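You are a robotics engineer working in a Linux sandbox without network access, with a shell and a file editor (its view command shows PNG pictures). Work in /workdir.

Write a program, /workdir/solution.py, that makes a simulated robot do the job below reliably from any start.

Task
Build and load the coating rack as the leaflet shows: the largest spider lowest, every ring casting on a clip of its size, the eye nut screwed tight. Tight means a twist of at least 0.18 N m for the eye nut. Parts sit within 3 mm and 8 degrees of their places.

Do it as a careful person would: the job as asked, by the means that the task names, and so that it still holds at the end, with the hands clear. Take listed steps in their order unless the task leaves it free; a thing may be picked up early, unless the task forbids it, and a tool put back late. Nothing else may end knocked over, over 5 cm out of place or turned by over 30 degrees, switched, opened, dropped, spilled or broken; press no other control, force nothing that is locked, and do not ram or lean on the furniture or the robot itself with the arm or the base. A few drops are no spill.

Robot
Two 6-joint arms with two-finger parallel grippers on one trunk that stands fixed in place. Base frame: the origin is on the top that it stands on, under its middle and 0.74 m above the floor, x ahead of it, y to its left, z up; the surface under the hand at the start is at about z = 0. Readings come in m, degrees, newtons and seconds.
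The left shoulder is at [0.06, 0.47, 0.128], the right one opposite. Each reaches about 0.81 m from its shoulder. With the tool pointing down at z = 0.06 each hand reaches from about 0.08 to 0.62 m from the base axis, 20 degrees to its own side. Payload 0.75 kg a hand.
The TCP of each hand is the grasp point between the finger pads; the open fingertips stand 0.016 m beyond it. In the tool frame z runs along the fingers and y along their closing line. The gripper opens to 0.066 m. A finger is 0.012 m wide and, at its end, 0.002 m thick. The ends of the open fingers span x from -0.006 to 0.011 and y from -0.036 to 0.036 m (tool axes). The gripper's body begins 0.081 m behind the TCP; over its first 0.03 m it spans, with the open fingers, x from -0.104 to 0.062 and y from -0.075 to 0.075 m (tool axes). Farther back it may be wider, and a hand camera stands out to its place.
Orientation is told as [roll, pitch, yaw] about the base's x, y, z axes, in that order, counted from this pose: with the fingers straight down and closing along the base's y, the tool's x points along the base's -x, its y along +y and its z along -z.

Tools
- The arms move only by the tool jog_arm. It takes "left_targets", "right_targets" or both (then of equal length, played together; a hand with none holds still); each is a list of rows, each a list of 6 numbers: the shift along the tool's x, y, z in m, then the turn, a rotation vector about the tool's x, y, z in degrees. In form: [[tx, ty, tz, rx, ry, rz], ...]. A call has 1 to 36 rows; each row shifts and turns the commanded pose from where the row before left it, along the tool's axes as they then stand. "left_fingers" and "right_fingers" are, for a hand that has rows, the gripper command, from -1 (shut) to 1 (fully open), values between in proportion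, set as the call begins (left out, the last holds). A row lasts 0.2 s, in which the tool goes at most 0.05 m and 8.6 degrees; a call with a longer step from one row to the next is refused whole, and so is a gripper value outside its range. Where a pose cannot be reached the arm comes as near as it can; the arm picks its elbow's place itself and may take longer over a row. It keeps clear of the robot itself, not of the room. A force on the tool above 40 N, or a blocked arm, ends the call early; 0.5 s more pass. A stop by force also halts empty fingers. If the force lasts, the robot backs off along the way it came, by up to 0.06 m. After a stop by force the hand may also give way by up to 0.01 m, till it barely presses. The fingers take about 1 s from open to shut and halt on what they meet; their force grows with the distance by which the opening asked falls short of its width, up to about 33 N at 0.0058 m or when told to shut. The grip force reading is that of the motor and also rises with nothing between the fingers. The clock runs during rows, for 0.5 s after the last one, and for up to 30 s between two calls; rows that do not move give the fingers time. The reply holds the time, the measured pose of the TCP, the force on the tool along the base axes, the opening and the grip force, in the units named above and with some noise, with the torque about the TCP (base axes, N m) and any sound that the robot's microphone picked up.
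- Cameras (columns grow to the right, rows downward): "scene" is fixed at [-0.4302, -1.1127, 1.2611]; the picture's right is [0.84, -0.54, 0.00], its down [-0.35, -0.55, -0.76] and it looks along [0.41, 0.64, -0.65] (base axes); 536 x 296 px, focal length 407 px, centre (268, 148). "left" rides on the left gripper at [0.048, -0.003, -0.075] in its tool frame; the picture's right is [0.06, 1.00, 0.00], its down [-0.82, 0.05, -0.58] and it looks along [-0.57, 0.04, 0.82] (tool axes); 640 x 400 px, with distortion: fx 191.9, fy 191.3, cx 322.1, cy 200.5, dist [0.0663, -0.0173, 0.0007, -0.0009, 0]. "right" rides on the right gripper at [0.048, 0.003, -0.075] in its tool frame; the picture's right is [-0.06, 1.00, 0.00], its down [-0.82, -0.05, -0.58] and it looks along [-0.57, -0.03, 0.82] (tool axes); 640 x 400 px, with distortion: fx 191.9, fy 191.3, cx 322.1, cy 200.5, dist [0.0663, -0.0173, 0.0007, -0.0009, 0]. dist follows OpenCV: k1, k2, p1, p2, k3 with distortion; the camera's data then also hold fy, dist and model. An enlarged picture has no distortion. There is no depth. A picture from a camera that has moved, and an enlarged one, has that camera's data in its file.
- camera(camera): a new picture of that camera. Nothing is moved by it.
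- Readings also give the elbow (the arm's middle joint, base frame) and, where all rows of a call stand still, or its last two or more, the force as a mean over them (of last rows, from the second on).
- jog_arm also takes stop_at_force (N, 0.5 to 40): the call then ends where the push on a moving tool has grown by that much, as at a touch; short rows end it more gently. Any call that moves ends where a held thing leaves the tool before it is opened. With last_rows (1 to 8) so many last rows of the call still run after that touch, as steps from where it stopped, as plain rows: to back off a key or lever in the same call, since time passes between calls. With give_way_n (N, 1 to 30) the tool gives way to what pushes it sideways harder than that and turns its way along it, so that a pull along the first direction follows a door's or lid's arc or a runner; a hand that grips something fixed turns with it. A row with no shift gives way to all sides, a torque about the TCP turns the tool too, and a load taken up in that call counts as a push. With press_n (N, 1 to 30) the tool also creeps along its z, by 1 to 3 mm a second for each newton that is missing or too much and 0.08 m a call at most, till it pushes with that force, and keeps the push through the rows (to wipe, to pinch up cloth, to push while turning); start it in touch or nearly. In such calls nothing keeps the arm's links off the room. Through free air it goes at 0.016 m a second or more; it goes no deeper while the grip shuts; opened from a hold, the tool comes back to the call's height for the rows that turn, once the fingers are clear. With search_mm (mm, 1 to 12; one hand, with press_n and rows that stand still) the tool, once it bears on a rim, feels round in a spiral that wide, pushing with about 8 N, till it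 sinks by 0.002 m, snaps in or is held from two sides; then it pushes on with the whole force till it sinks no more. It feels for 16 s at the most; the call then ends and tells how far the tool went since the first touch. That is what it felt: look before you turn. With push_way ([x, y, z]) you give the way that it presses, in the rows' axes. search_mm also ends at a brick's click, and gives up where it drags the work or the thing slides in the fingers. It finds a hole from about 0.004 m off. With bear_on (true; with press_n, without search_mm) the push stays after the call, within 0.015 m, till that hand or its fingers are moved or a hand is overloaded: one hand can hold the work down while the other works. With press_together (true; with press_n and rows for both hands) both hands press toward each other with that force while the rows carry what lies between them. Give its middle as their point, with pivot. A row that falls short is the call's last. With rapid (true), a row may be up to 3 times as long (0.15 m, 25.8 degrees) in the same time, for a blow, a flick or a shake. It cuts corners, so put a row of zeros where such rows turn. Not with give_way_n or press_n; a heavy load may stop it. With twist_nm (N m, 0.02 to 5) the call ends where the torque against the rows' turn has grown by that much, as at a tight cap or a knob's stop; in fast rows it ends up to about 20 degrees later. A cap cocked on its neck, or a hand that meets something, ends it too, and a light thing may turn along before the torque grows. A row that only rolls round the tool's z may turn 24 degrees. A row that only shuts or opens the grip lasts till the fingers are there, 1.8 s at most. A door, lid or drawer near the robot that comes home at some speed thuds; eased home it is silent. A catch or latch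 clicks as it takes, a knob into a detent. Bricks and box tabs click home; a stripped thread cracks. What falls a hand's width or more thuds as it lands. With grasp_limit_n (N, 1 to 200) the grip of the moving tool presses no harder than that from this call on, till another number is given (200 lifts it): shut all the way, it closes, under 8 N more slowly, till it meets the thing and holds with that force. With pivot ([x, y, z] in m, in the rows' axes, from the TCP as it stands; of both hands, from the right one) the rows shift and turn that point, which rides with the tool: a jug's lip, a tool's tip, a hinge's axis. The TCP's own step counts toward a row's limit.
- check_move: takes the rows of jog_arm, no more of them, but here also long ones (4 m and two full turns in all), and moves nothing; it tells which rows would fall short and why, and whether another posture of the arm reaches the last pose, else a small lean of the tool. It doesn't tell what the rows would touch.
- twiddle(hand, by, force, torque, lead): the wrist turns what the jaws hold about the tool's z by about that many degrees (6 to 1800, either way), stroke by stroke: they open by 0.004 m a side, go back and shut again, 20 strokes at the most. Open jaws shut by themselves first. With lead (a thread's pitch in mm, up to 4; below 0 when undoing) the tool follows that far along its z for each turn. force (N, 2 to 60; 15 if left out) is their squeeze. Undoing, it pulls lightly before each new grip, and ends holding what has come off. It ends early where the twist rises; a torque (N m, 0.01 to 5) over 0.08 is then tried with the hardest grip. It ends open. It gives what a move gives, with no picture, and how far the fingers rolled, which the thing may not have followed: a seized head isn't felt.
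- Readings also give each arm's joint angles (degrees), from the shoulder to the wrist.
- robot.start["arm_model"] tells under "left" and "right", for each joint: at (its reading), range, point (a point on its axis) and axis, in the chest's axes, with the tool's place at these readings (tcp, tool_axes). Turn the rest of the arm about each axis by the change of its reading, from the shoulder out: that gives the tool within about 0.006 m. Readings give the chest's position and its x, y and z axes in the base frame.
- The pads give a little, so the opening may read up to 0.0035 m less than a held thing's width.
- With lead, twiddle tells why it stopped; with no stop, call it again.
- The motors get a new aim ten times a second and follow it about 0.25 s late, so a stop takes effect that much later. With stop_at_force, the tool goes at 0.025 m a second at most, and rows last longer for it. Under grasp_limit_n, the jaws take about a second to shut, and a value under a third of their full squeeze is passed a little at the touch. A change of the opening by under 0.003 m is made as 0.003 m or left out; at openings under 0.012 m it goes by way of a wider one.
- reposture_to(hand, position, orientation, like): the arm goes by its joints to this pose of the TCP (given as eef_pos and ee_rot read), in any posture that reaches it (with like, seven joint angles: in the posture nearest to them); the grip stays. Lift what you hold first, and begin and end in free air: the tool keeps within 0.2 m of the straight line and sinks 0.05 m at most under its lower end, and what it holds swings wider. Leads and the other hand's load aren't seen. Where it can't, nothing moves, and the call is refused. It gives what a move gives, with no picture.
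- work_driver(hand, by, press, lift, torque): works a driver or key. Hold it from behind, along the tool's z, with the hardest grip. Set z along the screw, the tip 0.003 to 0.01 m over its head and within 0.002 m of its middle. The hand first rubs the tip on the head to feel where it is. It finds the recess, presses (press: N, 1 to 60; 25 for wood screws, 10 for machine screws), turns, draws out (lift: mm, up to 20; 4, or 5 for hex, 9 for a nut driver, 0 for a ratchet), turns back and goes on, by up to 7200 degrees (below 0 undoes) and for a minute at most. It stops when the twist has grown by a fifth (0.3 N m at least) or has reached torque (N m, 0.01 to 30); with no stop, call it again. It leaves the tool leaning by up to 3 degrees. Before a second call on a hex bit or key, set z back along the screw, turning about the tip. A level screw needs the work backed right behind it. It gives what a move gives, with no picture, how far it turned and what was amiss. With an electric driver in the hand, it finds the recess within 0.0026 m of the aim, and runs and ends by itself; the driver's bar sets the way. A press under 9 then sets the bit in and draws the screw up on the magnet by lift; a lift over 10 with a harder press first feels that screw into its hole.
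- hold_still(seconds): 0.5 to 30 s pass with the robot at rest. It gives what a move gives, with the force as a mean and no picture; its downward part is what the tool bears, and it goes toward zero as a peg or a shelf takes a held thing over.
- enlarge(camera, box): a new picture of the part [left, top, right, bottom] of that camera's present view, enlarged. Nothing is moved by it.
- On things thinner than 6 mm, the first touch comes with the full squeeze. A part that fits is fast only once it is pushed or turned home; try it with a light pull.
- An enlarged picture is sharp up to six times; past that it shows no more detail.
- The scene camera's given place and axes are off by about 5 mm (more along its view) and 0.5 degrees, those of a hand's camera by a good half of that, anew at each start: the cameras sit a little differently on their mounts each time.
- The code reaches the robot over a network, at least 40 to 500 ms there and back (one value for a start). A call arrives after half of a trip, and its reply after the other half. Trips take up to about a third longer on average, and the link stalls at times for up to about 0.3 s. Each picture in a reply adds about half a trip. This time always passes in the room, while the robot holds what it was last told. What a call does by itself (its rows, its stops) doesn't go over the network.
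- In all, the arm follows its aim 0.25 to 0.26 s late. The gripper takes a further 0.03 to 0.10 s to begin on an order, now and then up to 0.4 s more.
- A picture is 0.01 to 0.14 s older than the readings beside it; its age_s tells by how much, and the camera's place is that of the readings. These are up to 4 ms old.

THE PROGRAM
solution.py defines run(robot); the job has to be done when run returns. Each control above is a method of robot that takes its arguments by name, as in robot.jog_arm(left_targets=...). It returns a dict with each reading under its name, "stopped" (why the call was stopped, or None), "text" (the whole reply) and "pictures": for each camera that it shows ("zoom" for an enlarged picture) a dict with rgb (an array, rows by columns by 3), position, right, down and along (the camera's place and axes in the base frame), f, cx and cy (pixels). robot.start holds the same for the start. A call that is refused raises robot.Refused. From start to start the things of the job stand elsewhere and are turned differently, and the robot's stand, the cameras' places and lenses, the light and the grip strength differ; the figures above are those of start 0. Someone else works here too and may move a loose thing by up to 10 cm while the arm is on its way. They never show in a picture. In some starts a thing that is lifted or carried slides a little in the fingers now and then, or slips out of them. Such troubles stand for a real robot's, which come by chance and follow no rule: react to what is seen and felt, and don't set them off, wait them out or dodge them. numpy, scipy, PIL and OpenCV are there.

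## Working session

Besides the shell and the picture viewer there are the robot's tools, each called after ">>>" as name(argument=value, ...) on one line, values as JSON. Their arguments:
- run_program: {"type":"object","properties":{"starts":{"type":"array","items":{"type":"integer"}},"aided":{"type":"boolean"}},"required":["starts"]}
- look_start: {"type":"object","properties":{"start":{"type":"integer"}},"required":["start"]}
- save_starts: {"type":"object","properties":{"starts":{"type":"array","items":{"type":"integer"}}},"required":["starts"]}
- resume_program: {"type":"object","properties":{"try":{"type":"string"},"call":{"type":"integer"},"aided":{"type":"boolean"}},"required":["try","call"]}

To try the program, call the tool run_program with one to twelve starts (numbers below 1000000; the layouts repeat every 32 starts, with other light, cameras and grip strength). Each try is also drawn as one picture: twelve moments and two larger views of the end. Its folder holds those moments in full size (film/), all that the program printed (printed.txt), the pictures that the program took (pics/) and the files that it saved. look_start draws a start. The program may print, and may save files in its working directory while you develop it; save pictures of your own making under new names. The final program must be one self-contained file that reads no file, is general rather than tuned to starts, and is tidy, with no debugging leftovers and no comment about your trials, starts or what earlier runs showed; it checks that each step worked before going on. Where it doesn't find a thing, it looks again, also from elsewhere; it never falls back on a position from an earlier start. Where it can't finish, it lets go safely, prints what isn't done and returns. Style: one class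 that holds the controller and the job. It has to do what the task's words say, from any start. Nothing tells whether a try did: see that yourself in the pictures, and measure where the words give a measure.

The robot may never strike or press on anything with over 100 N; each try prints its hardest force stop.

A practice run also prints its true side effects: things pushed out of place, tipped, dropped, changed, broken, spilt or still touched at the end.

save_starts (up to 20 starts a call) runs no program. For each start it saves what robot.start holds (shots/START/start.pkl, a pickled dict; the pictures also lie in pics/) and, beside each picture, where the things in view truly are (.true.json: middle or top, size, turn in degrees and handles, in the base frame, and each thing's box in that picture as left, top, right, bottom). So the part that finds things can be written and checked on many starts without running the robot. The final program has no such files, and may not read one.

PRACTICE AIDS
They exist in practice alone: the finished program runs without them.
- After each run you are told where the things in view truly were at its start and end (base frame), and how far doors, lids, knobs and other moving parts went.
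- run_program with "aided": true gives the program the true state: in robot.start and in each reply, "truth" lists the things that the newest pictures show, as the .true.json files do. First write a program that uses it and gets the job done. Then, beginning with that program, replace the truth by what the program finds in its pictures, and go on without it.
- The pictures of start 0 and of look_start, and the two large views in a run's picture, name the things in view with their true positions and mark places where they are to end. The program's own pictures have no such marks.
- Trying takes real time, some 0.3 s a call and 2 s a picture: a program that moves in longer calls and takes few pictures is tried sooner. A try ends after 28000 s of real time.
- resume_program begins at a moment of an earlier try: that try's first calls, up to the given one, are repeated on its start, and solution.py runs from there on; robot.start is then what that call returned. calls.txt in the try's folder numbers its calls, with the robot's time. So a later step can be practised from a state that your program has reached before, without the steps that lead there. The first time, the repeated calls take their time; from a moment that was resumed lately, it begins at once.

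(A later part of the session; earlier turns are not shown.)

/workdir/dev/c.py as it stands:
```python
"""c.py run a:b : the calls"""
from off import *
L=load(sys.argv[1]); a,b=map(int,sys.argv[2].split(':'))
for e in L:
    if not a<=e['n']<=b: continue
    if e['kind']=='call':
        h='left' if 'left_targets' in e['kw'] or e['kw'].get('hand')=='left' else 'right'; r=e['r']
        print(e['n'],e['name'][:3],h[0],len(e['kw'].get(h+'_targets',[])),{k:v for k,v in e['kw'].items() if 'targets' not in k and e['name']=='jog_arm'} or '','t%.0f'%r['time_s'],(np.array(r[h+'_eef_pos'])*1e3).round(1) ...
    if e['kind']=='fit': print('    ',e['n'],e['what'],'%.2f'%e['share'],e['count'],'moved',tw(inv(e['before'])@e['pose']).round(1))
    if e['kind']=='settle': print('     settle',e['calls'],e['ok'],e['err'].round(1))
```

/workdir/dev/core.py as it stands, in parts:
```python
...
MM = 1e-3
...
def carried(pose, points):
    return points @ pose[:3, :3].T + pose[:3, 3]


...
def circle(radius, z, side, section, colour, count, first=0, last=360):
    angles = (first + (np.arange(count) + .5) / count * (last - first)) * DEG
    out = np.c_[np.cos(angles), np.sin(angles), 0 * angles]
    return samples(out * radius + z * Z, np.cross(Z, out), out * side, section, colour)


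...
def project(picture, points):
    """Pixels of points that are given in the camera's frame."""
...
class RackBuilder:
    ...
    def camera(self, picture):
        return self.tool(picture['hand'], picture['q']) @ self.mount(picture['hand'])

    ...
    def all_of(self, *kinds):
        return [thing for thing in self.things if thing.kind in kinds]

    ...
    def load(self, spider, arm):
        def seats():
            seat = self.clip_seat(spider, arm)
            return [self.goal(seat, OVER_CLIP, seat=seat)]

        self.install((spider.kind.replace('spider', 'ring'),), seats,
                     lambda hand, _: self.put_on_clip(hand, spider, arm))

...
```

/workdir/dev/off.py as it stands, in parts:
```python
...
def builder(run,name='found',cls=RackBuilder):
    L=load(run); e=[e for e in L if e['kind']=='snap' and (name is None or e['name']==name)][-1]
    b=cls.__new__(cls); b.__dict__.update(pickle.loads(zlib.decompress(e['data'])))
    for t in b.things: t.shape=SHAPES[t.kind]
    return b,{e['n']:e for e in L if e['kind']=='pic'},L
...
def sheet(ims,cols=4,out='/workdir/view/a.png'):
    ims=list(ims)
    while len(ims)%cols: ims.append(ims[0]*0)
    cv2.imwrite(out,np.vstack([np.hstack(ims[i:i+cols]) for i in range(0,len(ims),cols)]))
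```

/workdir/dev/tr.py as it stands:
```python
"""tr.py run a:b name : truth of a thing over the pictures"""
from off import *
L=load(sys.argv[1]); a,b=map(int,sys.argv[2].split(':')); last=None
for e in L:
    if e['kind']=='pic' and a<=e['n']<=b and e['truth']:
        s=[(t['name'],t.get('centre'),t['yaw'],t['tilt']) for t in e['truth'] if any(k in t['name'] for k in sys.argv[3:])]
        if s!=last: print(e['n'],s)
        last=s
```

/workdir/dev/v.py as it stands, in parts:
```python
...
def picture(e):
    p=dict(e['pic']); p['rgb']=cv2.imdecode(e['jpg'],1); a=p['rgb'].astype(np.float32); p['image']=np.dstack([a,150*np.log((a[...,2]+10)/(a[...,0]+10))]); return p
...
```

View /workdir/runs/036_start14/film.png

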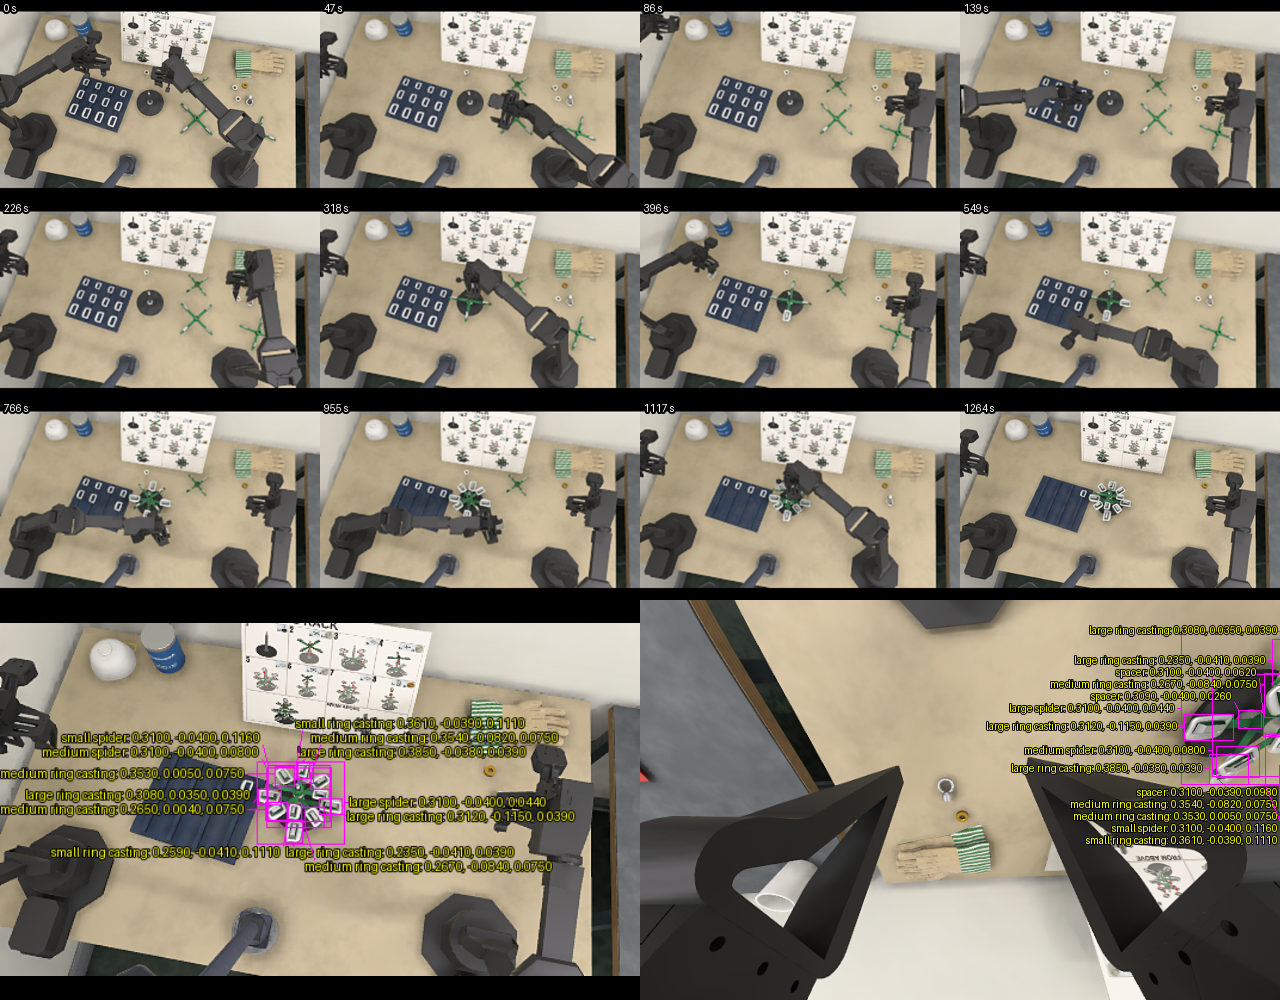

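View /workdir/runs/036_start17/film.png

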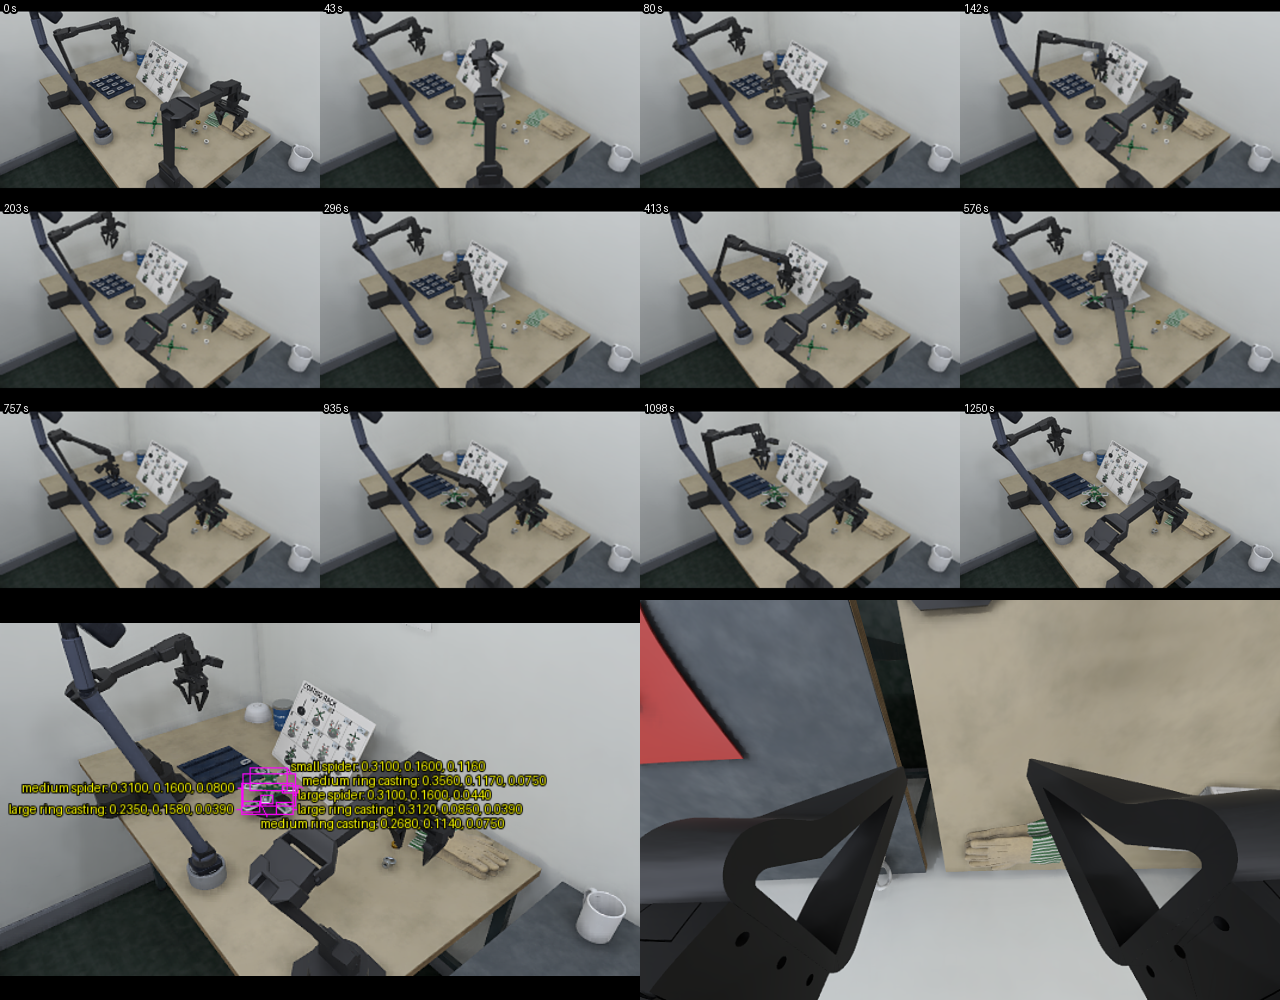

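```bash
cd /workdir/dev; python c.py 036_start17 505:530 | cut -c1-220; python tr.py 036_start17 500:530 "small ring" | cut -c1-250 | tail -20
```

```text
505 jog l 6  t973 [380.2 357.6  48.3] [0.4, -3.0, 2.5] F [0.2, -0.9, 0.9] T [-0.01, 0.05, -0.01] w 0.0407 0.1 
     settle 0 True [-0.3 -0.5 -1.1  0.2 -0.1  0.4]
     506 small ring 0.95 57 moved [-0.5 -0.2  0.3  0.   0.1 -0. ]
507 jog l 6  t975 [380.5 357.6  36.1] [0.4, -3.0, 2.5] F [-0.5, 0.4, 1.9] T [-0.03, 0.11, 0.01] w 0.0407 0.0 
508 rep l 0  t976 [380.  357.9  35.9] [0.5, -2.9, 2.7] F [0.6, 0.2, -0.3] T [-0.07, -0.03, -0.01] w 0.0407 0.0 
     settle 1 True [-0.5 -0.1 -0.3  0.1 -0.   0.2]
509 jog l 2 {'left_fingers': -1.0} t978 [379.9 358.7  36. ] [0.7, -3.0, 2.8] F [1.2, -0.2, 2.5] T [0.02, 0.01, -0.01] w 0.0256 31.8 
510 jog l 7  t980 [380.1 358.5  70.1] [0.6, -3.1, 3.0] F [0.5, -0.3, -1.0] T [0.0, -0.07, 0.03] w 0.0256 31.8 
     511 small ring 0.96 44 moved [-0.2 -0.  -0.   0.4  1.   0.9]
512 jog l 18  t984 [365.7 168.4 153.5] [0.4, -4.2, -2.0] F [0.9, 0.8, 1.4] T [0.02, 0.04, -0.04] w 0.0256 32.1 
     513 small ring 0.54 26 moved [ 1.8  0.1 -1.3 -0.5 -1.1 -0.3]
     514 small ring 0.50 23 moved [  2.4   0.1   1.2  -4.9 -29.8   0.5]
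     514 small ring 0.57 26 moved [  1.2   0.1   2.8  -4.2 -21.7   1.4]
     514 small ring 0.61 28 moved [ -0.2   0.1   4.7  -6.7 -16.1  -0.6]
     514 small ring 0.63 29 moved [ 0.3 -0.2  0.7 -7.   0.7 -0.9]
     514 small ring 0.58 26 moved [ 4.8 -0.6  0.6 -7.7 -0.8 -2.6]
     514 small ring 0.69 34 moved [-1.9  0.2 -1.8  2.2 19.1  0. ]
     514 small ring 0.67 30 moved [-0.7  0.  -0.7  0.2 27.3  0.8]
     514 small ring 0.57 26 moved [  3.2   0.    0.6  -4.1 -33.5  -2. ]
     514 small ring 0.60 28 moved [  0.7  -0.2   3.4  -5.6 -21.1  -0.4]
     514 small ring 0.60 28 moved [  1.7  -0.4   2.7  -7.9 -14.6  -1.5]
     514 small ring 0.58 28 moved [ 1.  -0.2  0.  -1.8  0.4 -1.1]
     514 small ring 0.63 31 moved [-4.1  0.3 -1.7  3.3  9.8 -0.6]
     514 small ring 0.68 32 moved [-1.9  0.2 -1.9  2.1 19.   0. ]
     514 small ring 0.67 30 moved [-0.5  0.1 -1.   0.3 27.1  0.9]
     514 small ring 0.57 26 moved [  3.3   0.    0.5  -3.7 -33.2  -2. ]
     514 small ring 0.55 26 moved [ 2.9 -0.  -3.5 -2.7 -8.5 -1.6]
     514 small ring 0.54 26 moved [ 0.4  0.1  0.  -0.5 -4.1  0.2]
     514 small ring 0.54 27 moved [-4.1  0.2 -3.4  3.2  2.3  0.2]
     514 small ring 0.71 34 moved [-1.9  0.2 -2.6  1.2 16.5  0.2]
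     514 small ring 0.68 32 moved [-1.7  0.2 -2.1  2.2 18.9  0. ]
     514 small ring 0.64 29 moved [-0.3  0.1 -1.3  0.4 27.   1. ]
     514 small ring 0.46 22 moved [  8.3  -0.5 -11.   -1.  -27.2   0.3]
     514 small ring 0.50 24 moved [ 4.1  0.1 -4.8  0.2 -6.9 -0.5]
     514 small ring 0.52 25 moved [-3.9  0.2 -4.1  2.1  0.3  0.2]
     514 small ring 0.47 24 moved [-4.2  0.1 -3.4  0.1  1.8  0. ]
     514 small ring 0.58 29 moved [-4.   0.3 -1.9  3.   9.7 -0.4]
     514 small ring 0.69 33 moved [-1.8  0.2 -2.1  1.6 18.9  0.2]
     514 small ring 0.64 29 moved [ 0.   0.1 -1.8  0.4 26.7  0.8]
515 jog l 6  t987 [364.9 169.  183.7] [0.2, -4.3, -2.0] F [0.7, -0.2, -1.8] T [-0.05, -0.09, 0.01] w 0.0256 32.2 
516 jog l 33  t995 [198.4  -1.6  69.5] [-1.8, -5.0, -105.9] F [0.4, -0.4, -0.1] T [0.07, -0.03, -0.01] w 0.0256 31.8 
517 jog l 9 {'stop_at_force': 10} t998 [198.3  -1.4  21.4] [-1.8, -5.1, -106.1] F [0.0, 0.0, 0.7] T [0.11, -0.01, -0.01] w 0.0256 32.4 
518 jog l 2 {'left_fingers': 0.21766666666666667} t999 [198.1  -0.8  20.2] [-1.8, -5.0, -106.2] F [0.2, -1.4, 1.8] T [0.07, 0.0, -0.01] w 0.0403 0.0 
519 jog l 8  t1002 [198.4  -1.   55.4] [-1.7, -5.1, -106.3] F [0.7, -0.9, -2.3] T [-0.09, 0.02, 0.03] w 0.0403 0.0 
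520 jog l 32  t1009 [242.9 473.  271. ] [-0.7, 2.0, 0.1] F [0.9, 0.2, 1.0] T [0.02, -0.05, -0.01] w 0.0403 0.2 
521 jog r 24  t1014 [204.1 -78.  333.2] [17.0, 7.4, 3.3] F [-1.1, -2.3, -1.6] T [0.02, -0.01, -0.04] w 0.0367 0.1 
522 jog r 2 {'right_fingers': 1.0} t1016 [204.2 -77.9 333.4] [17.0, 7.5, 3.0] F [-1.6, -2.7, -1.6] T [-0.04, -0.03, 0.03] w 0.0655 0.1 
     523 tray 0.38 15 moved [-46.9  50.4   0.   -0.    0.1   3.2]
     523 tray 0.46 6 moved [-21.  -60.9   0.    0.   -0.   44.5]
     523 large ring 0.68 21 moved [ 8.7 -4.8 -0.  -0.   0.   1.8]
     523 medium ring 0.97 31 moved [ 4.8 -1.5 -0.  -0.1  0.  -0.8]
     523 small ring 0.96 25 moved [ 0.2 -1.2  0.   0.  -0.   0.2]
     524 large ring 0.36 16 moved [ 3.5  9.7 -0.  -0.1  0.  86.6]
     524 medium ring 0.60 21 moved [5.7 0.4 0.  0.2 0.  3.6]
     524 small ring 0.73 22 moved [ 1.1  1.3 -0.  -0.1  0.   3.6]
     523 large ring 0.33 29 moved [-12.4   1.5  -0.   -0.   -0.   -9.8]
     523 medium ring 0.34 27 moved [  -1.2   -4.    -0.    -0.    -0.  -104. ]
     523 small ring 0.83 50 moved [   0.     0.7   -0.    -0.    -0.  -105.4]
     525 large ring 0.24 21 moved [-11.5   3.6  -0.   -0.    0.  170.9]
     525 medium ring 0.36 29 moved [-2.  -4.2  0.  -0.  -0.  74.5]
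     525 small ring 0.82 49 moved [   0.1    0.1    0.2    0.1    0.  -106.1]
     523 large ring 0.34 21 moved [ -4.4  -2.    0.    0.   -0.  179.9]
     523 medium ring 0.79 34 moved [ 2.8 -1.5 -0.  -0.1 -0.   3.8]
     523 small ring 0.97 39 moved [-1.7 -0.2  0.   0.  -0.   3. ]
     526 large ring 0.20 13 moved [ 0.6 12.4  0.   0.  -0.  96.8]
     526 medium ring 0.64 30 moved [5.5 0.2 0.  0.2 0.1 4. ]
     526 small ring 0.55 23 moved [-0.1 -0.5  0.   0.2  0.1  2.2]
     523 large ring 0.24 10 moved [   4.     0.     0.     0.     0.  -158.5]
     523 medium ring 0.19 6 moved [   0.2    0.3   -0.     0.     0.  -160.1]
     523 small ring 1.00 15 moved [10.8  1.8  0.   0.  -0.   0.2]
     523 large ring 0.29 16 moved [ 15.7  -8.1  -0.    0.    0.  -37.3]
     523 medium ring 0.26 13 moved [  7.9  -3.7   0.    0.   -0.  -32.2]
     523 small ring 0.25 11 moved [  8.6  -6.4   0.   -0.    0.  -31.5]
     523 large ring 0.25 22 moved [  0.7  15.5   0.    0.    0.  -82.9]
     523 medium ring 0.23 18 moved [  3.3   5.9   0.    0.    0.  101.1]
     523 small ring 0.24 14 moved [ -2.2   6.5   0.    0.    0.  -80.9]
     523 large ring 0.30 26 moved [10.5  3.4 -0.  -0.   0.  92.9]
     523 medium ring 0.24 19 moved [   2.7   10.    -0.    -0.    -0.  -147. ]
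     523 small ring 0.23 14 moved [  -3.1   10.4    0.     0.     0.  -134.6]
527 jog r 11  t1022 [ 283.7 -138.5  329.2] [4.8, 2.2, 0.7] F [-1.0, -0.7, -1.5] T [0.02, 0.0, 0.01] w 0.0655 0.0 
     528 tray 0.12 2 moved [ 62.4 -21.1  -0.   -0.    0.   15.1]
     528 tray 0.28 8 moved [ 56.6 -44.1   0.    0.   -0.1   3.4]
     528 tray 0.36 9 moved [   1.  -109.     0.     0.    -0.    89.8]
     528 large ring 0.47 24 moved [-5.2 -2.1 -0.  -0.   0.  -3.2]
     528 medium ring 0.61 34 moved [-1.1 -4.  -0.  -0.1  0.   0.4]
     528 small ring 0.96 46 moved [ 3.5 -4.1  0.   0.  -0.   1.5]
     529 large ring 0.34 30 moved [  1.4 -11.4  -0.1  -0.3   0.4  89.9]
     529 medium ring 0.59 41 moved [-4.7 -0.4  0.1  0.2  0.1  2.1]
     529 small ring 0.72 43 moved [-0.8  1.4 -0.2 -0.7  0.2  2.5]
     528 large ring 0.57 50 moved [ 10.4  -9.2  -0.   -0.    0.  103.5]
     528 medium ring 0.55 44 moved [ -1.4  -7.9  -0.    0.    0.  102.9]
     528 small ring 0.57 34 moved [ -0.4  -2.5  -0.    0.    0.  100.8]
     530 large ring 0.31 27 moved [ -1.2   3.2   0.   -0.    0.1 105.8]
     530 medium ring 0.36 29 moved [  9.    6.   -0.   -0.    0.  -79.8]
     530 small ring 0.38 23 moved [-12.3   8.7   0.   -0.    0.  100.1]
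     528 large ring 0.65 57 moved [ 12.6 -12.7   0.   -0.   -0.  -81.1]
     528 medium ring 0.61 49 moved [  9.8  -8.5   0.    0.   -0.  -80.2]
     528 small ring 0.42 25 moved [-10.   -6.1   0.   -0.    0.   98.6]
     528 large ring 0.33 13 moved [ -0.6   4.8   0.    0.    0.  176.6]
     528 medium ring 0.31 11 moved [   5.1    1.8    0.    -0.    -0.  -177.9]
     528 small ring 0.22 5 moved [  -8.6    4.2    0.     0.    -0.  -146.9]
     528 large ring 0.64 56 moved [ -0.6 -12.5  -0.    0.   -0.  -83.6]
     528 medium ring 0.56 45 moved [-8.9 -3.3  0.  -0.  -0.   2.7]
     528 small ring 0.53 32 moved [ 8.3 -0.3 -0.   0.   0.   6.7]
     528 large ring 0.61 35 moved [ 8.7  7.2 -0.   0.   0.  99. ]
     528 medium ring 0.46 21 moved [  9.    9.8   0.   -0.   -0.  109.4]
     528 small ring 0.32 8 moved [  7.   -6.9  -0.   -0.    0.  157.8]
500 [('small ring casting', [0.365, 0.552, 0.023], 4.0, 0), ('small ring casting', [0.369, 0.486, 0.023], 4.0, 0)]
```

```bash
cd /workdir/dev; python c.py 036_start20 516:545 | grep -v "large ring\|medium ring" | cut -c1-200 | head -70; python tr.py 036_start20 515:591 "small ring" | cut -c1-330 | tail -8; python mv.py 3 0.62 036_start17:513 036_start20:523,525,533,536,538
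```

```text
     516 small ring 1.00 60 moved [-0.1 -0.1  0.5  0.   0.   0.3]
517 jog l 5  t916 [420.1 297.3  37.8] [-1.1, -0.2, 11.5] F [0.4, -0.4, 0.6] T [0.09, 0.05, 0.0] w 0.0405 0.0 
518 rep l 0  t916 [419.7 296.4  37.7] [-1.1, -0.1, 11.5] F [1.5, -0.6, 0.5] T [0.06, 0.05, 0.02] w 0.0405 0.0 
     settle 1 True [-0.2 -0.5 -0.3 -0.1  0.1 -0.2]
519 jog l 2 {'left_fingers': -1.0} t918 [419.5 296.2  37.6] [-1.2, -0.1, 11.5] F [0.8, -0.1, 0.1] T [-0.01, -0.06, -0.02] w 0.0255 33.4 
520 jog l 7  t920 [418.2 295.5  73.5] [-1.2, -0.1, 11.6] F [1.7, -0.7, -1.8] T [-0.05, -0.06, -0.01] w 0.0255 33.1 
     521 small ring 0.91 43 moved [ 0.2 -0.1 -1.   1.4  1.6  0.3]
522 jog l 36  t923 [415.3 271.  212.6] [-1.3, -0.1, -3.9] F [-2.7, 0.6, -2.0] T [0.03, -0.04, 0.02] w 0.0 23.4 stopped in row 12 (left hand): the held thing left the tool; the comma
523 jog l 7  t925 [415.4 271.2 240.4] [-1.2, 0.2, -4.0] F [-1.0, 0.7, -1.0] T [-0.02, -0.05, -0.03] w 0.0 23.3 
524 jog l 2 {'left_fingers': 0.21766666666666667} t927 [415.4 271.1 240.5] [-1.2, 0.2, -4.0] F [-0.2, 0.3, -0.4] T [0.03, 0.01, 0.03] w 0.04 0.1 
525 jog l 7  t929 [416.  270.7 272.8] [-1.0, 0.5, -4.0] F [-2.5, 1.7, -2.6] T [-0.02, -0.1, 0.0] w 0.04 0.1 
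526 rep l 0  t929 [416.3 270.4 273.7] [-1.1, 0.4, -4.0] F [0.9, -0.9, 1.6] T [0.05, 0.04, -0.01] w 0.04 0.0 
527 jog l 10  t932 [391.1 253.  325. ] [-1.1, -1.4, -2.9] F [-0.9, -0.3, -2.0] T [-0.05, -0.01, -0.01] w 0.04 0.0 
528 jog l 2 {'left_fingers': 1.0} t933 [391.  253.  325.3] [-1.2, -1.5, -2.9] F [-1.3, 0.2, -1.7] T [-0.02, -0.07, 0.01] w 0.066 0.0 
     529 tray 0.57 17 moved [-2.8 24.8  0.  -0.   0.  10.3]
     529 tray 0.95 39 moved [ 33.1 -16.9   0.3   0.2   0.1  12.9]
     530 tray 0.95 39 moved [-0.1 -0.2  0.6  0.3  0.2 12.9]
     529 small ring 1.00 60 moved [ 1.1 -1.2  0.   0.1  0.  12.2]
     531 small ring 0.90 54 moved [-0.2  0.2  0.2  0.3 -0.  12.9]
     529 small ring 1.00 60 moved [ 0.4 -0.7  0.1  0.1  0.  12.2]
     532 small ring 0.97 58 moved [-0.2  0.2  0.1  0.3  0.1 12.6]
     529 small ring 0.95 57 moved [ 1.5  2.3 -0.1  0.   0.   7.4]
     533 small ring 0.77 46 moved [-0.2  0.3 -0.1  0.  -0.  10.1]
534 jog l 2 {'left_fingers': 0.21766666666666667} t937 [390.9 253.1 325.6] [-1.2, -1.5, -2.9] F [0.6, -0.1, -0.1] T [-0.01, -0.03, 0.01] w 0.04 0.0 
535 jog l 32  t944 [442.7 211.2  72.7] [1.7, -4.6, -172.2] F [0.3, 0.0, 1.0] T [0.01, 0.01, 0.03] w 0.04 0.2 
     536 small ring 0.87 52 moved [ 2.9 -0.6 -6.9  0.  -0.1 -0.2]
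537 jog l 7  t947 [447.  213.3  41. ] [1.6, -4.5, -172.4] F [-0.4, -0.1, 0.7] T [0.08, 0.07, 0.01] w 0.04 0.0 
     settle 0 True [ 0.7 -0.1 -0.8 -0.2  0.3  0.1]
     538 small ring 1.00 60 moved [-0.3 -0.1 -2.  -0.  -0.   0.2]
539 jog l 6  t948 [447.5 212.7  39.1] [1.9, -4.2, -171.6] F [-4.7, 4.6, 19.9] T [0.44, 0.21, 0.08] w 0.0408 2.6 
     settle 0 False [  0.4   0.5 -12.9  -0.5   0.6  -0.5]
540 jog l 7  t950 [448.9 212.   68.1] [2.1, -4.2, -171.7] F [0.5, 0.1, -1.5] T [-0.01, -0.07, -0.02] w 0.04 0.2 
541 jog l 2 {'left_fingers': 0.21766666666666667} t952 [449.1 211.9  68.7] [2.1, -4.1, -171.7] F [0.8, -1.2, -1.8] T [-0.02, -0.05, 0.01] w 0.04 0.1 
542 jog l 36  t960 [427.2 323.   73.1] [-6.9, 3.7, -42.7] F [2.4, -1.3, -0.4] T [0.05, 0.04, -0.02] w 0.04 0.0 
543 jog l 19  t964 [406.4 360.7  69. ] [-1.3, 9.6, 10.3] F [-0.2, 0.5, 0.6] T [0.04, 0.01, 0.04] w 0.04 0.0 
     544 small ring 1.00 60 moved [ 0.4 -0.7  1.7  0.  -0.  -0.8]
545 jog l 6  t966 [408.2 361.1  48.5] [-1.3, 9.4, 9.7] F [0.3, 0.0, 1.3] T [0.0, 0.09, 0.01] w 0.04 0.1 
     settle 0 True [-0.1 -0.5 -0.5  0.1 -0.1  0.3]
544 [('small ring casting', [0.388, 0.427, 0.023], 13.0, 0), ('small ring casting', [0.403, 0.362, 0.023], 13.0, 0)]
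550 [('small ring casting', [0.388, 0.427, 0.023], 13.0, 0), ('small ring casting', [0.402, 0.363, 0.058], 13.0, 0)]
553 [('small ring casting', [0.388, 0.427, 0.023], 13.0, 0), ('small ring casting', [0.257, 0.008, 0.14], 180.0, 1)]
561 [('small ring casting', [0.388, 0.427, 0.023], 13.0, 0), ('small ring casting', [0.26, 0.009, 0.111], -180.0, 0)]
573 [('small ring casting', [0.386, 0.426, 0.057], 12.0, 0), ('small ring casting', [0.26, 0.009, 0.111], -180.0, 0)]
575 [('small ring casting', [0.307, -0.042, 0.139], -91.0, 2), ('small ring casting', [0.26, 0.009, 0.111], -180.0, 0)]
576 [('small ring casting', [0.307, -0.041, 0.139], -91.0, 2), ('small ring casting', [0.26, 0.009, 0.111], -180.0, 0)]
588 [('small ring casting', [0.312, -0.04, 0.111], -90.0, 0), ('small ring casting', [0.261, 0.009, 0.111], -179.0, 0)]Traceback (most recent call last):
  File "/workdir/dev/mv.py", line 13, in <module>
    im=picture(P[n])['rgb'][:,:,::-1]; im=cv2.copyMakeBorder(im,0,max(0,400-im.shape[0]),0,max(0,640-im.shape[1]),0)[:400,:640]
               ~^^^
KeyError: 523
```

```bash
cd /workdir/dev; python mv.py 3 0.66 036_start17:513,514 036_start20:529,533,536,538
```

```text
(no output)
```

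View /workdir/view/a.png

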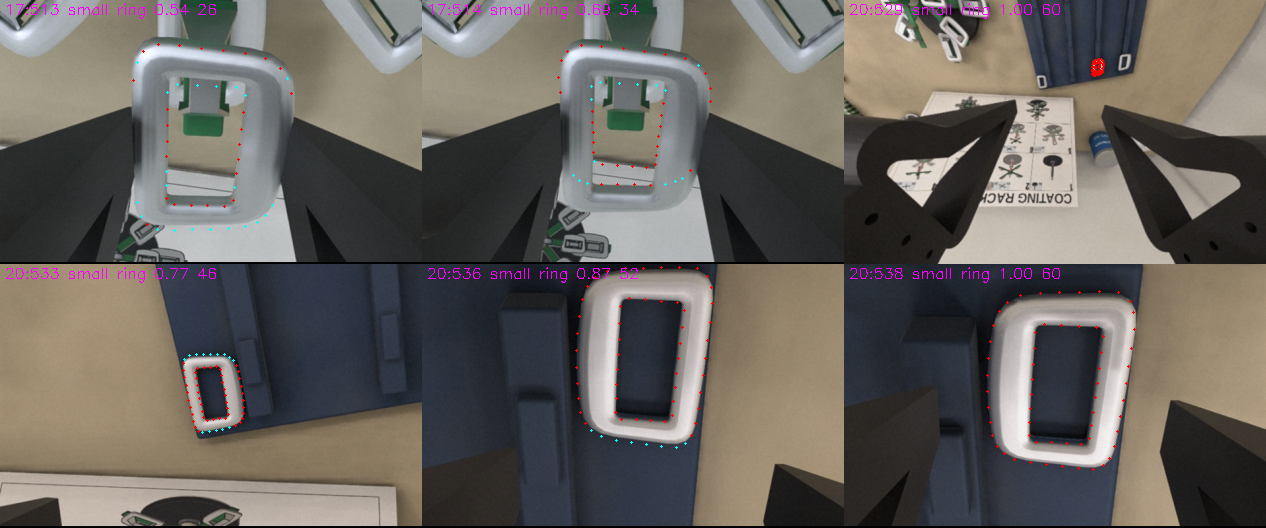

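```bash
cd /workdir/runs; for d in 02[5-9]_* 03*; do n=$(grep -c "left the tool\|not in the fingers" $d/printed.txt); s=$(grep -c "shifted in" $d/printed.txt); m=$(grep -c "not where it was" $d/printed.txt); echo "$d drops=$n shifts=$s moved=$m :: $(grep -o '[A-Z]*>\? *# [0-9]* jog_arm STOPPED stopped in row [0-9]* (.* hand): the held\|the [a-z ]* is not in the fingers' $d/printed.txt | tr '\n' ';' | cut -c1-200)"; done; tail -22 /workdir/src/e_seeing.py
```

```text
025_start11 drops=0 shifts=0 moved=0 :: 
026_start11 drops=0 shifts=0 moved=0 :: 
027_start11 drops=0 shifts=0 moved=0 :: 
028_start0 drops=0 shifts=0 moved=0 :: 
028_start11 drops=0 shifts=2 moved=0 :: 
028_start2 drops=0 shifts=0 moved=0 :: 
028_start7 drops=0 shifts=0 moved=0 :: 
029_start11 drops=0 shifts=0 moved=0 :: 
030_start0 drops=0 shifts=0 moved=1 :: 
030_start12 drops=0 shifts=0 moved=1 :: 
030_start13 drops=3 shifts=0 moved=1 :: LS   # 141 jog_arm STOPPED stopped in row 7 (right hand): the held;the large spider is not in the fingers;MR>   # 445 jog_arm STOPPED stopped in row 36 (left hand): the held;
030_start2 drops=0 shifts=4 moved=0 :: 
030_start23 drops=0 shifts=0 moved=0 :: 
030_start31 drops=4 shifts=0 moved=0 :: S   # 152 jog_arm STOPPED stopped in row 7 (left hand): the held;the spacer is not in the fingers;S   # 172 jog_arm STOPPED stopped in row 8 (left hand): the held;the spacer is not in the fingers;
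030_start4 drops=0 shifts=1 moved=0 :: 
030_start7 drops=0 shifts=0 moved=0 :: 
031_start2 drops=0 shifts=0 moved=0 :: 
032_start23 drops=0 shifts=0 moved=0 :: 
033_start23 drops=0 shifts=0 moved=0 :: 
034_start2 drops=1 shifts=0 moved=1 :: the lying nut is not in the fingers;
035_start1 drops=0 shifts=0 moved=0 :: 
035_start10 drops=4 shifts=0 moved=0 :: LN>   # 641 jog_arm STOPPED stopped in row 4 (right hand): the held;the lying nut is not in the fingers;LN>   # 659 jog_arm STOPPED stopped in row 4 (right hand): the held;the lying nut is not in the 
035_start3 drops=0 shifts=0 moved=0 :: 
035_start5 drops=0 shifts=1 moved=0 :: 
035_start6 drops=0 shifts=0 moved=0 :: 
035_start7 drops=0 shifts=3 moved=0 :: 
035_start8 drops=2 shifts=3 moved=0 :: C   # 762 jog_arm STOPPED stopped in row 6 (left hand): the held;the collar is not in the fingers;
035_start9 drops=0 shifts=0 moved=0 :: 
036_start14 drops=1 shifts=0 moved=0 :: MR   # 407 jog_arm STOPPED stopped in row 13 (right hand): the held;
036_start15 drops=0 shifts=0 moved=0 :: 
036_start16 drops=0 shifts=0 moved=0 :: 
036_start17 drops=0 shifts=1 moved=1 :: 
036_start18 drops=0 shifts=0 moved=0 :: 
036_start19 drops=0 shifts=0 moved=0 :: 
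036_start20 drops=1 shifts=0 moved=0 :: SR   # 522 jog_arm STOPPED stopped in row 12 (left hand): the held;
036_start21 drops=3 shifts=0 moved=0 :: LS   # 163 jog_arm STOPPED stopped in row 7 (left hand): the held;the large spider is not in the fingers;LN>   # 685 jog_arm STOPPED stopped in row 16 (right hand): the held;
036_start22 drops=0 shifts=0 moved=0 :: 
036_start9 drops=0 shifts=0 moved=1 :: 
        for _ in range(2):
            try:
                return step(*arguments, **options)
            except RuntimeError as trouble:
                print(f'Trying again: {trouble}.')
        return step(*arguments, **options)

    def survey(self):
        """Calibrates both arms and finds everything that the job needs."""
        for hand in HANDS:
            self.persist(self.travel, hand, shift(z=max(0, .26 - self.tool(hand)[2, 3])) @ self.tool(hand))
            self.persist(self.park, hand)
        for hand, kind in (('right', 'stand'), ('left', 'tray')):
            self.persist(self.sight_fingers, hand)
            self.persist(self.search, [hand], {(kind,): 1}, spread=ROUGHLY)
            self.stand = self.things[0]
            self.sight_fixture(hand, self.things[-1], rough=True)
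            self.persist(self.calibrate, hand, self.all_of('stand', 'tray'), 9)
        self.persist(self.search, HANDS, {RINGS: 12}, [self.things[-1].pose[:2, 3]])
        self.persist(self.find_leaflet, self.nearer_hand())
        self.persist(self.find_post_turn, self.nearer_hand())
        self.persist(self.search, HANDS[::-1], STOCK)
```

```bash
cd /workdir; cat src/c_vision.py; python - <<'E'
import json
d=json.load(open('/workdir/shots/0/pics/000_scene.true.json')) if __import__('os').path.exists('/workdir/shots/0/pics/000_scene.true.json') else None
print(str(d)[:1500])
E
```

```text
# ---------------------------------------------------------------- fitting outlines to pictures

def project(picture, points):
    """Pixels of points that are given in the camera's frame."""
    depth = np.maximum(points[..., 2], 1e-3)
    x, y = points[..., 0] / depth, points[..., 1] / depth
    k1, k2, p1, p2 = picture.get('dist', np.zeros(4))[:4]
    r2 = np.minimum(x * x + y * y, 4.5)
    gain = 1 + k1 * r2 + k2 * r2 * r2
    u = x * gain + 2 * p1 * x * y + p2 * (r2 + 2 * x * x)
    v = y * gain + 2 * p2 * x * y + p1 * (r2 + 2 * y * y)
    return np.stack([u * picture['f'] + picture['cx'] - .5,
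                     v * picture.get('fy', picture['f']) + picture['cy'] - .5], -1)


def channels(rgb):
    """Red, green, blue, and the ratio of blue to red, which shadows leave alone."""
    rgb = rgb.astype(np.float32)
    return np.dstack([rgb, 150 * np.log((rgb[..., 2] + 10) / (rgb[..., 0] + 10))])


def shrunk(picture, scale):
    rgb = cv2.resize(picture['rgb'], None, fx=scale, fy=scale, interpolation=cv2.INTER_AREA)
    lens = {key: picture[key] * scale for key in ('f', 'fy', 'cx', 'cy') if key in picture}
    return dict(picture, rgb=rgb, image=channels(rgb), **lens)


def paled(picture):
    """The picture with paleness in place of blue: it shows grey things well even in deep shade."""
    image = picture['image'].copy()
    image[..., 2] = 75 * np.log(image[..., 2] + 10) - 1.5 * np.abs(image[..., 3])
    return dict(picture, image=image)


def pixels_at(image, uv):
    return cv2.remap(image, uv.astype(np.float32), None, cv2.INTER_LINEAR,
                     borderMode=cv2.BORDER_REPLICATE)


def in_frame(picture, uv, border=4):
    rows, columns = picture['rgb'].shape[:2]
    return np.all((uv > border) & (uv < (columns - 1 - border, rows - 1 - border)), axis=-1)


def silhouette(edges, eye):
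    """The point of each section that a sight line grazes, and the outward normal there."""
    centre, along, out = edges[:, :3], edges[:, 3:6], edges[:, 6:9]
    wide, high, radius = edges[:, 9:10], edges[:, 10:11], edges[:, 11:12]
    up = np.cross(along, out)
    points = centre
    for _ in range(2):
        normal = unit(np.cross(along, points - eye))
        normal *= np.where(np.sum(normal * out, 1, keepdims=True) < 0, -1, 1)
        corner = np.sign(np.sum(normal * up, 1, keepdims=True))
        points = centre + out * (wide - radius) + up * (high - radius) * corner + normal * radius
    return points, normal


def edge_pixels(picture, seen, edges):
    """For a thing at `seen` in the camera's frame: its outline in space and in the picture."""
    points, normal = silhouette(edges, inv(seen)[:3, 3])
    uv = project(picture, carried(seen, points))
    along = unit(project(picture, carried(seen, points + 1e-5 * edges[:, 3:6])) - uv)
    outward = (project(picture, carried(seen, points + 1e-5 * normal)) - uv) / 1e-5
    across = along[:, ::-1] * (-1, 1)
    scale = np.sum(across * outward, 1)
    return SimpleNamespace(points=points, normal=normal, uv=uv, along=along,
                           across=across * np.sign(scale)[:, None], scale=np.abs(scale) + 1e-6)


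def behind_balls(points, eye, balls):
    sight = points - eye
    length = norm(sight, axis=1, keepdims=True)
    centres = balls[:, :3] - eye
    depth = sight / length @ centres.T
    miss = np.sum(centres ** 2, 1) - depth ** 2
    return np.any((miss < balls[:, 3] ** 2) & (depth < length - balls[:, 3]) & (depth > 0), axis=1)


def behind_fingers(points, eye, opening):
    """Points and eye in the tool's frame; the sight lines are judged where they pass the tips."""
    rise = points[..., 2:] - eye[2]
    tips = eye + (points - eye) * (FINGERTIP - eye[2]) / np.maximum(rise, 1e-3)
    x, beyond = tips[..., 0], np.abs(tips[..., 1]) - opening / 2
    inner = beyond > -1.5 * MM + np.maximum(0, -2.5 * MM - x) * (4.5 * opening + .05)
    outer = x < np.maximum(-1 * MM, 10 * MM - beyond * .25)
    between = (np.abs(points[..., 1]) < opening / 2 - MM) & (points[..., 2] < FINGERTIP)
    return inner & outer & ~between | (rise[..., 0] < 5 * MM)


def nearest_edges(picture, outline, colours, reach):
    """How far outward (m) the picture's edge lies from each sample, and whether there is one."""
    span = np.maximum(reach * outline.scale, 1.5)[:, None]
    half = min(np.ceil(np.median(span) * 1.5), 90) + 3
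    steps = np.arange(-half, half + .1, .5)
    grid = outline.uv[:, None] + outline.across[:, None] * steps[:, None]
    rgb = sum(pixels_at(picture['image'], grid + side * outline.along[:, None]) for side in (-1, 0, 1))
    change = gaussian_filter1d(rgb, 1.8, axis=1, order=1) / -1.5
    slope = np.einsum('nmc,nc->nm', change, colours)
    peak = (slope[:, 1:-1] >= slope[:, :-2]) & (slope[:, 1:-1] > slope[:, 2:])
    weight = peak * np.minimum(slope[:, 1:-1], 20 + .2 * slope[:, 1:-1])
    best = np.argmax(weight * np.exp(-(steps[1:-1] / span) ** 2), axis=1) + 1
    before, at, after = (slope[np.arange(len(best)), best + k] for k in (-1, 0, 1))
    offset = steps[best] + .25 * (before - after) / np.minimum(before - 2 * at + after, -1e-6)
    return offset / outline.scale, (at > 2.5) & (np.abs(offset) < 1.3 * span[:, 0])


def fit_outline(picture, seen, edges, prior, reach, tolerance=.6 * MM):
    """Refines `seen`. prior: the information matrix of a twist from it, in the thing's axes."""
    start = seen
    for width in np.geomspace(reach, tolerance, 5):
        outline = edge_pixels(picture, seen, edges)
        offset, found = nearest_edges(picture, outline, edges[:, 12:], width)
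        rows = np.hstack([outline.normal, np.cross(outline.points, outline.normal)])
        noise = np.hypot(.3 / outline.scale, .12 * MM)
        gone, step = to_twist(inv(start) @ seen), np.zeros(6)
        for spread in (1, .5, .3, .3):
            scale = np.maximum(spread * width, noise)
            weight = found / noise ** 2 / (1 + ((offset - rows @ step) / scale) ** 2) ** 2 / 3
            information = rows.T * weight @ rows
            pull = rows.T @ (weight * offset)
            step = np.linalg.solve(information + prior, pull - prior @ gone)
        seen = seen @ from_twist(step)
    good = found & (np.abs(offset - rows @ step) < np.maximum(tolerance, .8 / outline.scale))
    return SimpleNamespace(seen=seen, information=information, pull=pull - information @ step,
                           count=int(good.sum()), share=good.mean(), good=good, outline=outline)


def best_on_grid(picture, camera, edges, pose, centre, radius, yaws, step):
    """The pose, slid over the table and turned about `centre`, whose outline best meets edges."""
    blur = max(.7, .55 * step * picture['f'] / norm(camera[:3, 3] - pose[:3, 3]))
    shrink = min(1.0, 1.5 / blur)
    image = cv2.resize(picture['image'], None, fx=shrink, fy=shrink, interpolation=cv2.INTER_AREA)
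    image = cv2.GaussianBlur(image, (0, 0), blur * shrink)
    dv, du = (slope * 2.5 * blur * shrink for slope in np.gradient(image, axis=(0, 1)))
    ticks = np.arange(-round(radius / step), round(radius / step) + 1) * step
    slides = np.array([(x, y, 0) for x in ticks for y in ticks if np.hypot(x, y) < radius + step])
    best = (-np.inf, pose)
    for yaw in yaws:
        turned = shift(*centre) @ turn(Z, yaw) @ shift(*-centre) @ pose
        seen = inv(camera) @ turned
        outline = edge_pixels(picture, seen, edges)
        uv = project(picture, carried(seen, outline.points)[:, None] + slides @ camera[:3, :3])
        small = (uv + .5) * shrink - .5
        across = outline.across[:, None]
        slope = pixels_at(du, small) * across[..., :1] + pixels_at(dv, small) * across[..., 1:]
        contrast = -np.einsum('nmc,nc->nm', slope, edges[:, 12:])
        score = np.sum((np.tanh(contrast / 18) + contrast / 250) * in_frame(picture, uv), axis=0)
        if score.max() > best[0]:
            best = (score.max(), shift(*slides[score.argmax()]) @ turned)
    return best[1]


{'time_s': 0.0, 'things': [{'name': 'spacer', 'centre': [0.45, -0.172, 0.008], 'size': [0.022, 0.022, 0.016], 'yaw': -62.0, 'tilt': 0, 'foot_top_z': [0.0, 0.016]}, {'name': 'large spider', 'centre': [0.22, -0.088, 0.01], 'size': [0.209, 0.209, 0.02], 'yaw': -36.0, 'tilt': 0, 'foot_top_z': [0.0, 0.02], 'box': [242, 169, 277, 205]}, {'name': 'large ring casting', 'centre': [0.206, 0.498, 0.023], 'size': [0.054, 0.035, 0.005], 'yaw': 5.0, 'tilt': 0, 'foot_top_z': [0.02, 0.025], 'box': [198, 112, 209, 118]}, {'name': 'large ring casting', 'centre': [0.212, 0.432, 0.023], 'size': [0.054, 0.035, 0.005], 'yaw': 5.0, 'tilt': 0, 'foot_top_z': [0.02, 0.025], 'box': [205, 118, 216, 125]}, {'name': 'large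 ring casting', 'centre': [0.218, 0.366, 0.023], 'size': [0.054, 0.035, 0.005], 'yaw': 5.0, 'tilt': 0, 'foot_top_z': [0.02, 0.025], 'box': [212, 124, 223, 131]}, {'name': 'large ring casting', 'centre': [0.224, 0.3, 0.023], 'size': [0.054, 0.035, 0.005], 'yaw': 5.0, 'tilt': 0, 'foot_top_z': [0.02, 0.025], 'box': [219, 131, 230, 138]}, {'name': 'spacer', 'centre': [0.423, -0.246, 0.008], 'size': [0.022, 0.022, 0.016], 'yaw': 51.0, 'tilt': 0, 'foot_top_z': [0.0, 0.016], 'box': [324, 186, 330, 193]}, {'name': 'medium spider', 'centre': [0.198, -0.274, 0.01], 'size': [0.174, 0.174, 0.02], 'yaw': -69.0, 'tilt': 0, 'foot_top_z': [0.0, 0.02], 'box': [269, 204, 306, 232]}, {'name': 'medium ring casting', 'centre': [0.283, 0.504, 0.023], 'size': [0.045, 0.031, 0.005], 'yaw': 5.0, 'tilt': 0, 'foot
```

```bash
cd /workdir/dev; cat > w7.py <<'E'
from off import *
b,P,L=builder('036_start20',None)
tray=b.all_of('tray')[0]; print(tray.pose)
import v
ims=[]
for n in (533,536,538,544):
    pic=picture(P[n]); cam=b.camera(pic)
    im=pic['rgb'][:,:,::-1].copy(); im=np.clip(im.astype(float)*1.8,0,255).astype(np.uint8)
    def ln(a,c,col):
        uv=project(pic,carried(inv(cam)@tray.pose,np.linspace(a,c,30)*MM))
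        for u in uv: cv2.circle(im,tuple(np.round(u).astype(int).tolist()),1,col,-1)
    for y in (-99,-33,33,99):
        for s in (-1,1):
            ln((-105,y+s*6,20),(105,y+s*6,20),(0,0,255))
            ln((s*105,y-6,20),(s*105,y+6,20),(0,0,255))
    for s in (-1,1):
        ln((-112,s*135,6),(112,s*135,6),(0,255,0)); ln((s*112,-135,6),(s*112,135,6),(0,255,0))
    ims.append(cv2.resize(im,(640,400)))
sheet(ims,2)
E
python w7.py; cat full.py rest.py; cat build.sh
```

```text
[[ 0.97 -0.22  0.    0.33]
 [ 0.22  0.97 -0.    0.32]
 [-0.    0.    1.    0.  ]
 [ 0.    0.    0.    1.  ]]
def experiment(b): b.run()
def experiment(b):
    n=[sum(t.fitted for t in b.things)]; inst=b.install
    def install(kinds,*a):
        if n[0]>0:
            n[0]-=1; return [t for t in b.all_of(*kinds) if t.fitted][0]
        return inst(kinds,*a)
    b.__class__=type('R',(Dev,),dict(survey=lambda s:None,install=lambda s,k,*a:install(k,*a)))
    b.run()
#!/bin/bash
# build.sh [experiment file [run dir, snapshot name]]
cd /workdir
cat src/[a-z]_*.py > dev/core.py
if [ -z "$1" ]; then cp dev/core.py solution.py; else
cat dev/core.py dev/wrap.py $1 > solution.py
if [ -n "$2" ]; then python3 - "$2" "$3" <<'P'
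import pickle,sys,base64
e=[e for e in pickle.load(open(sys.argv[1]+'/log.pkl','rb')) if e['kind']=='snap' and e['name']==sys.argv[2]][-1]
open('solution.py','a').write('\nSTATE=%r\nSTATE_N=%d\n'%(base64.b64encode(e['data']),e['n'])); print('resume at call',e['n'])
P
fi; fi
python3 -c "import ast;ast.parse(open('/workdir/solution.py').read())"
```

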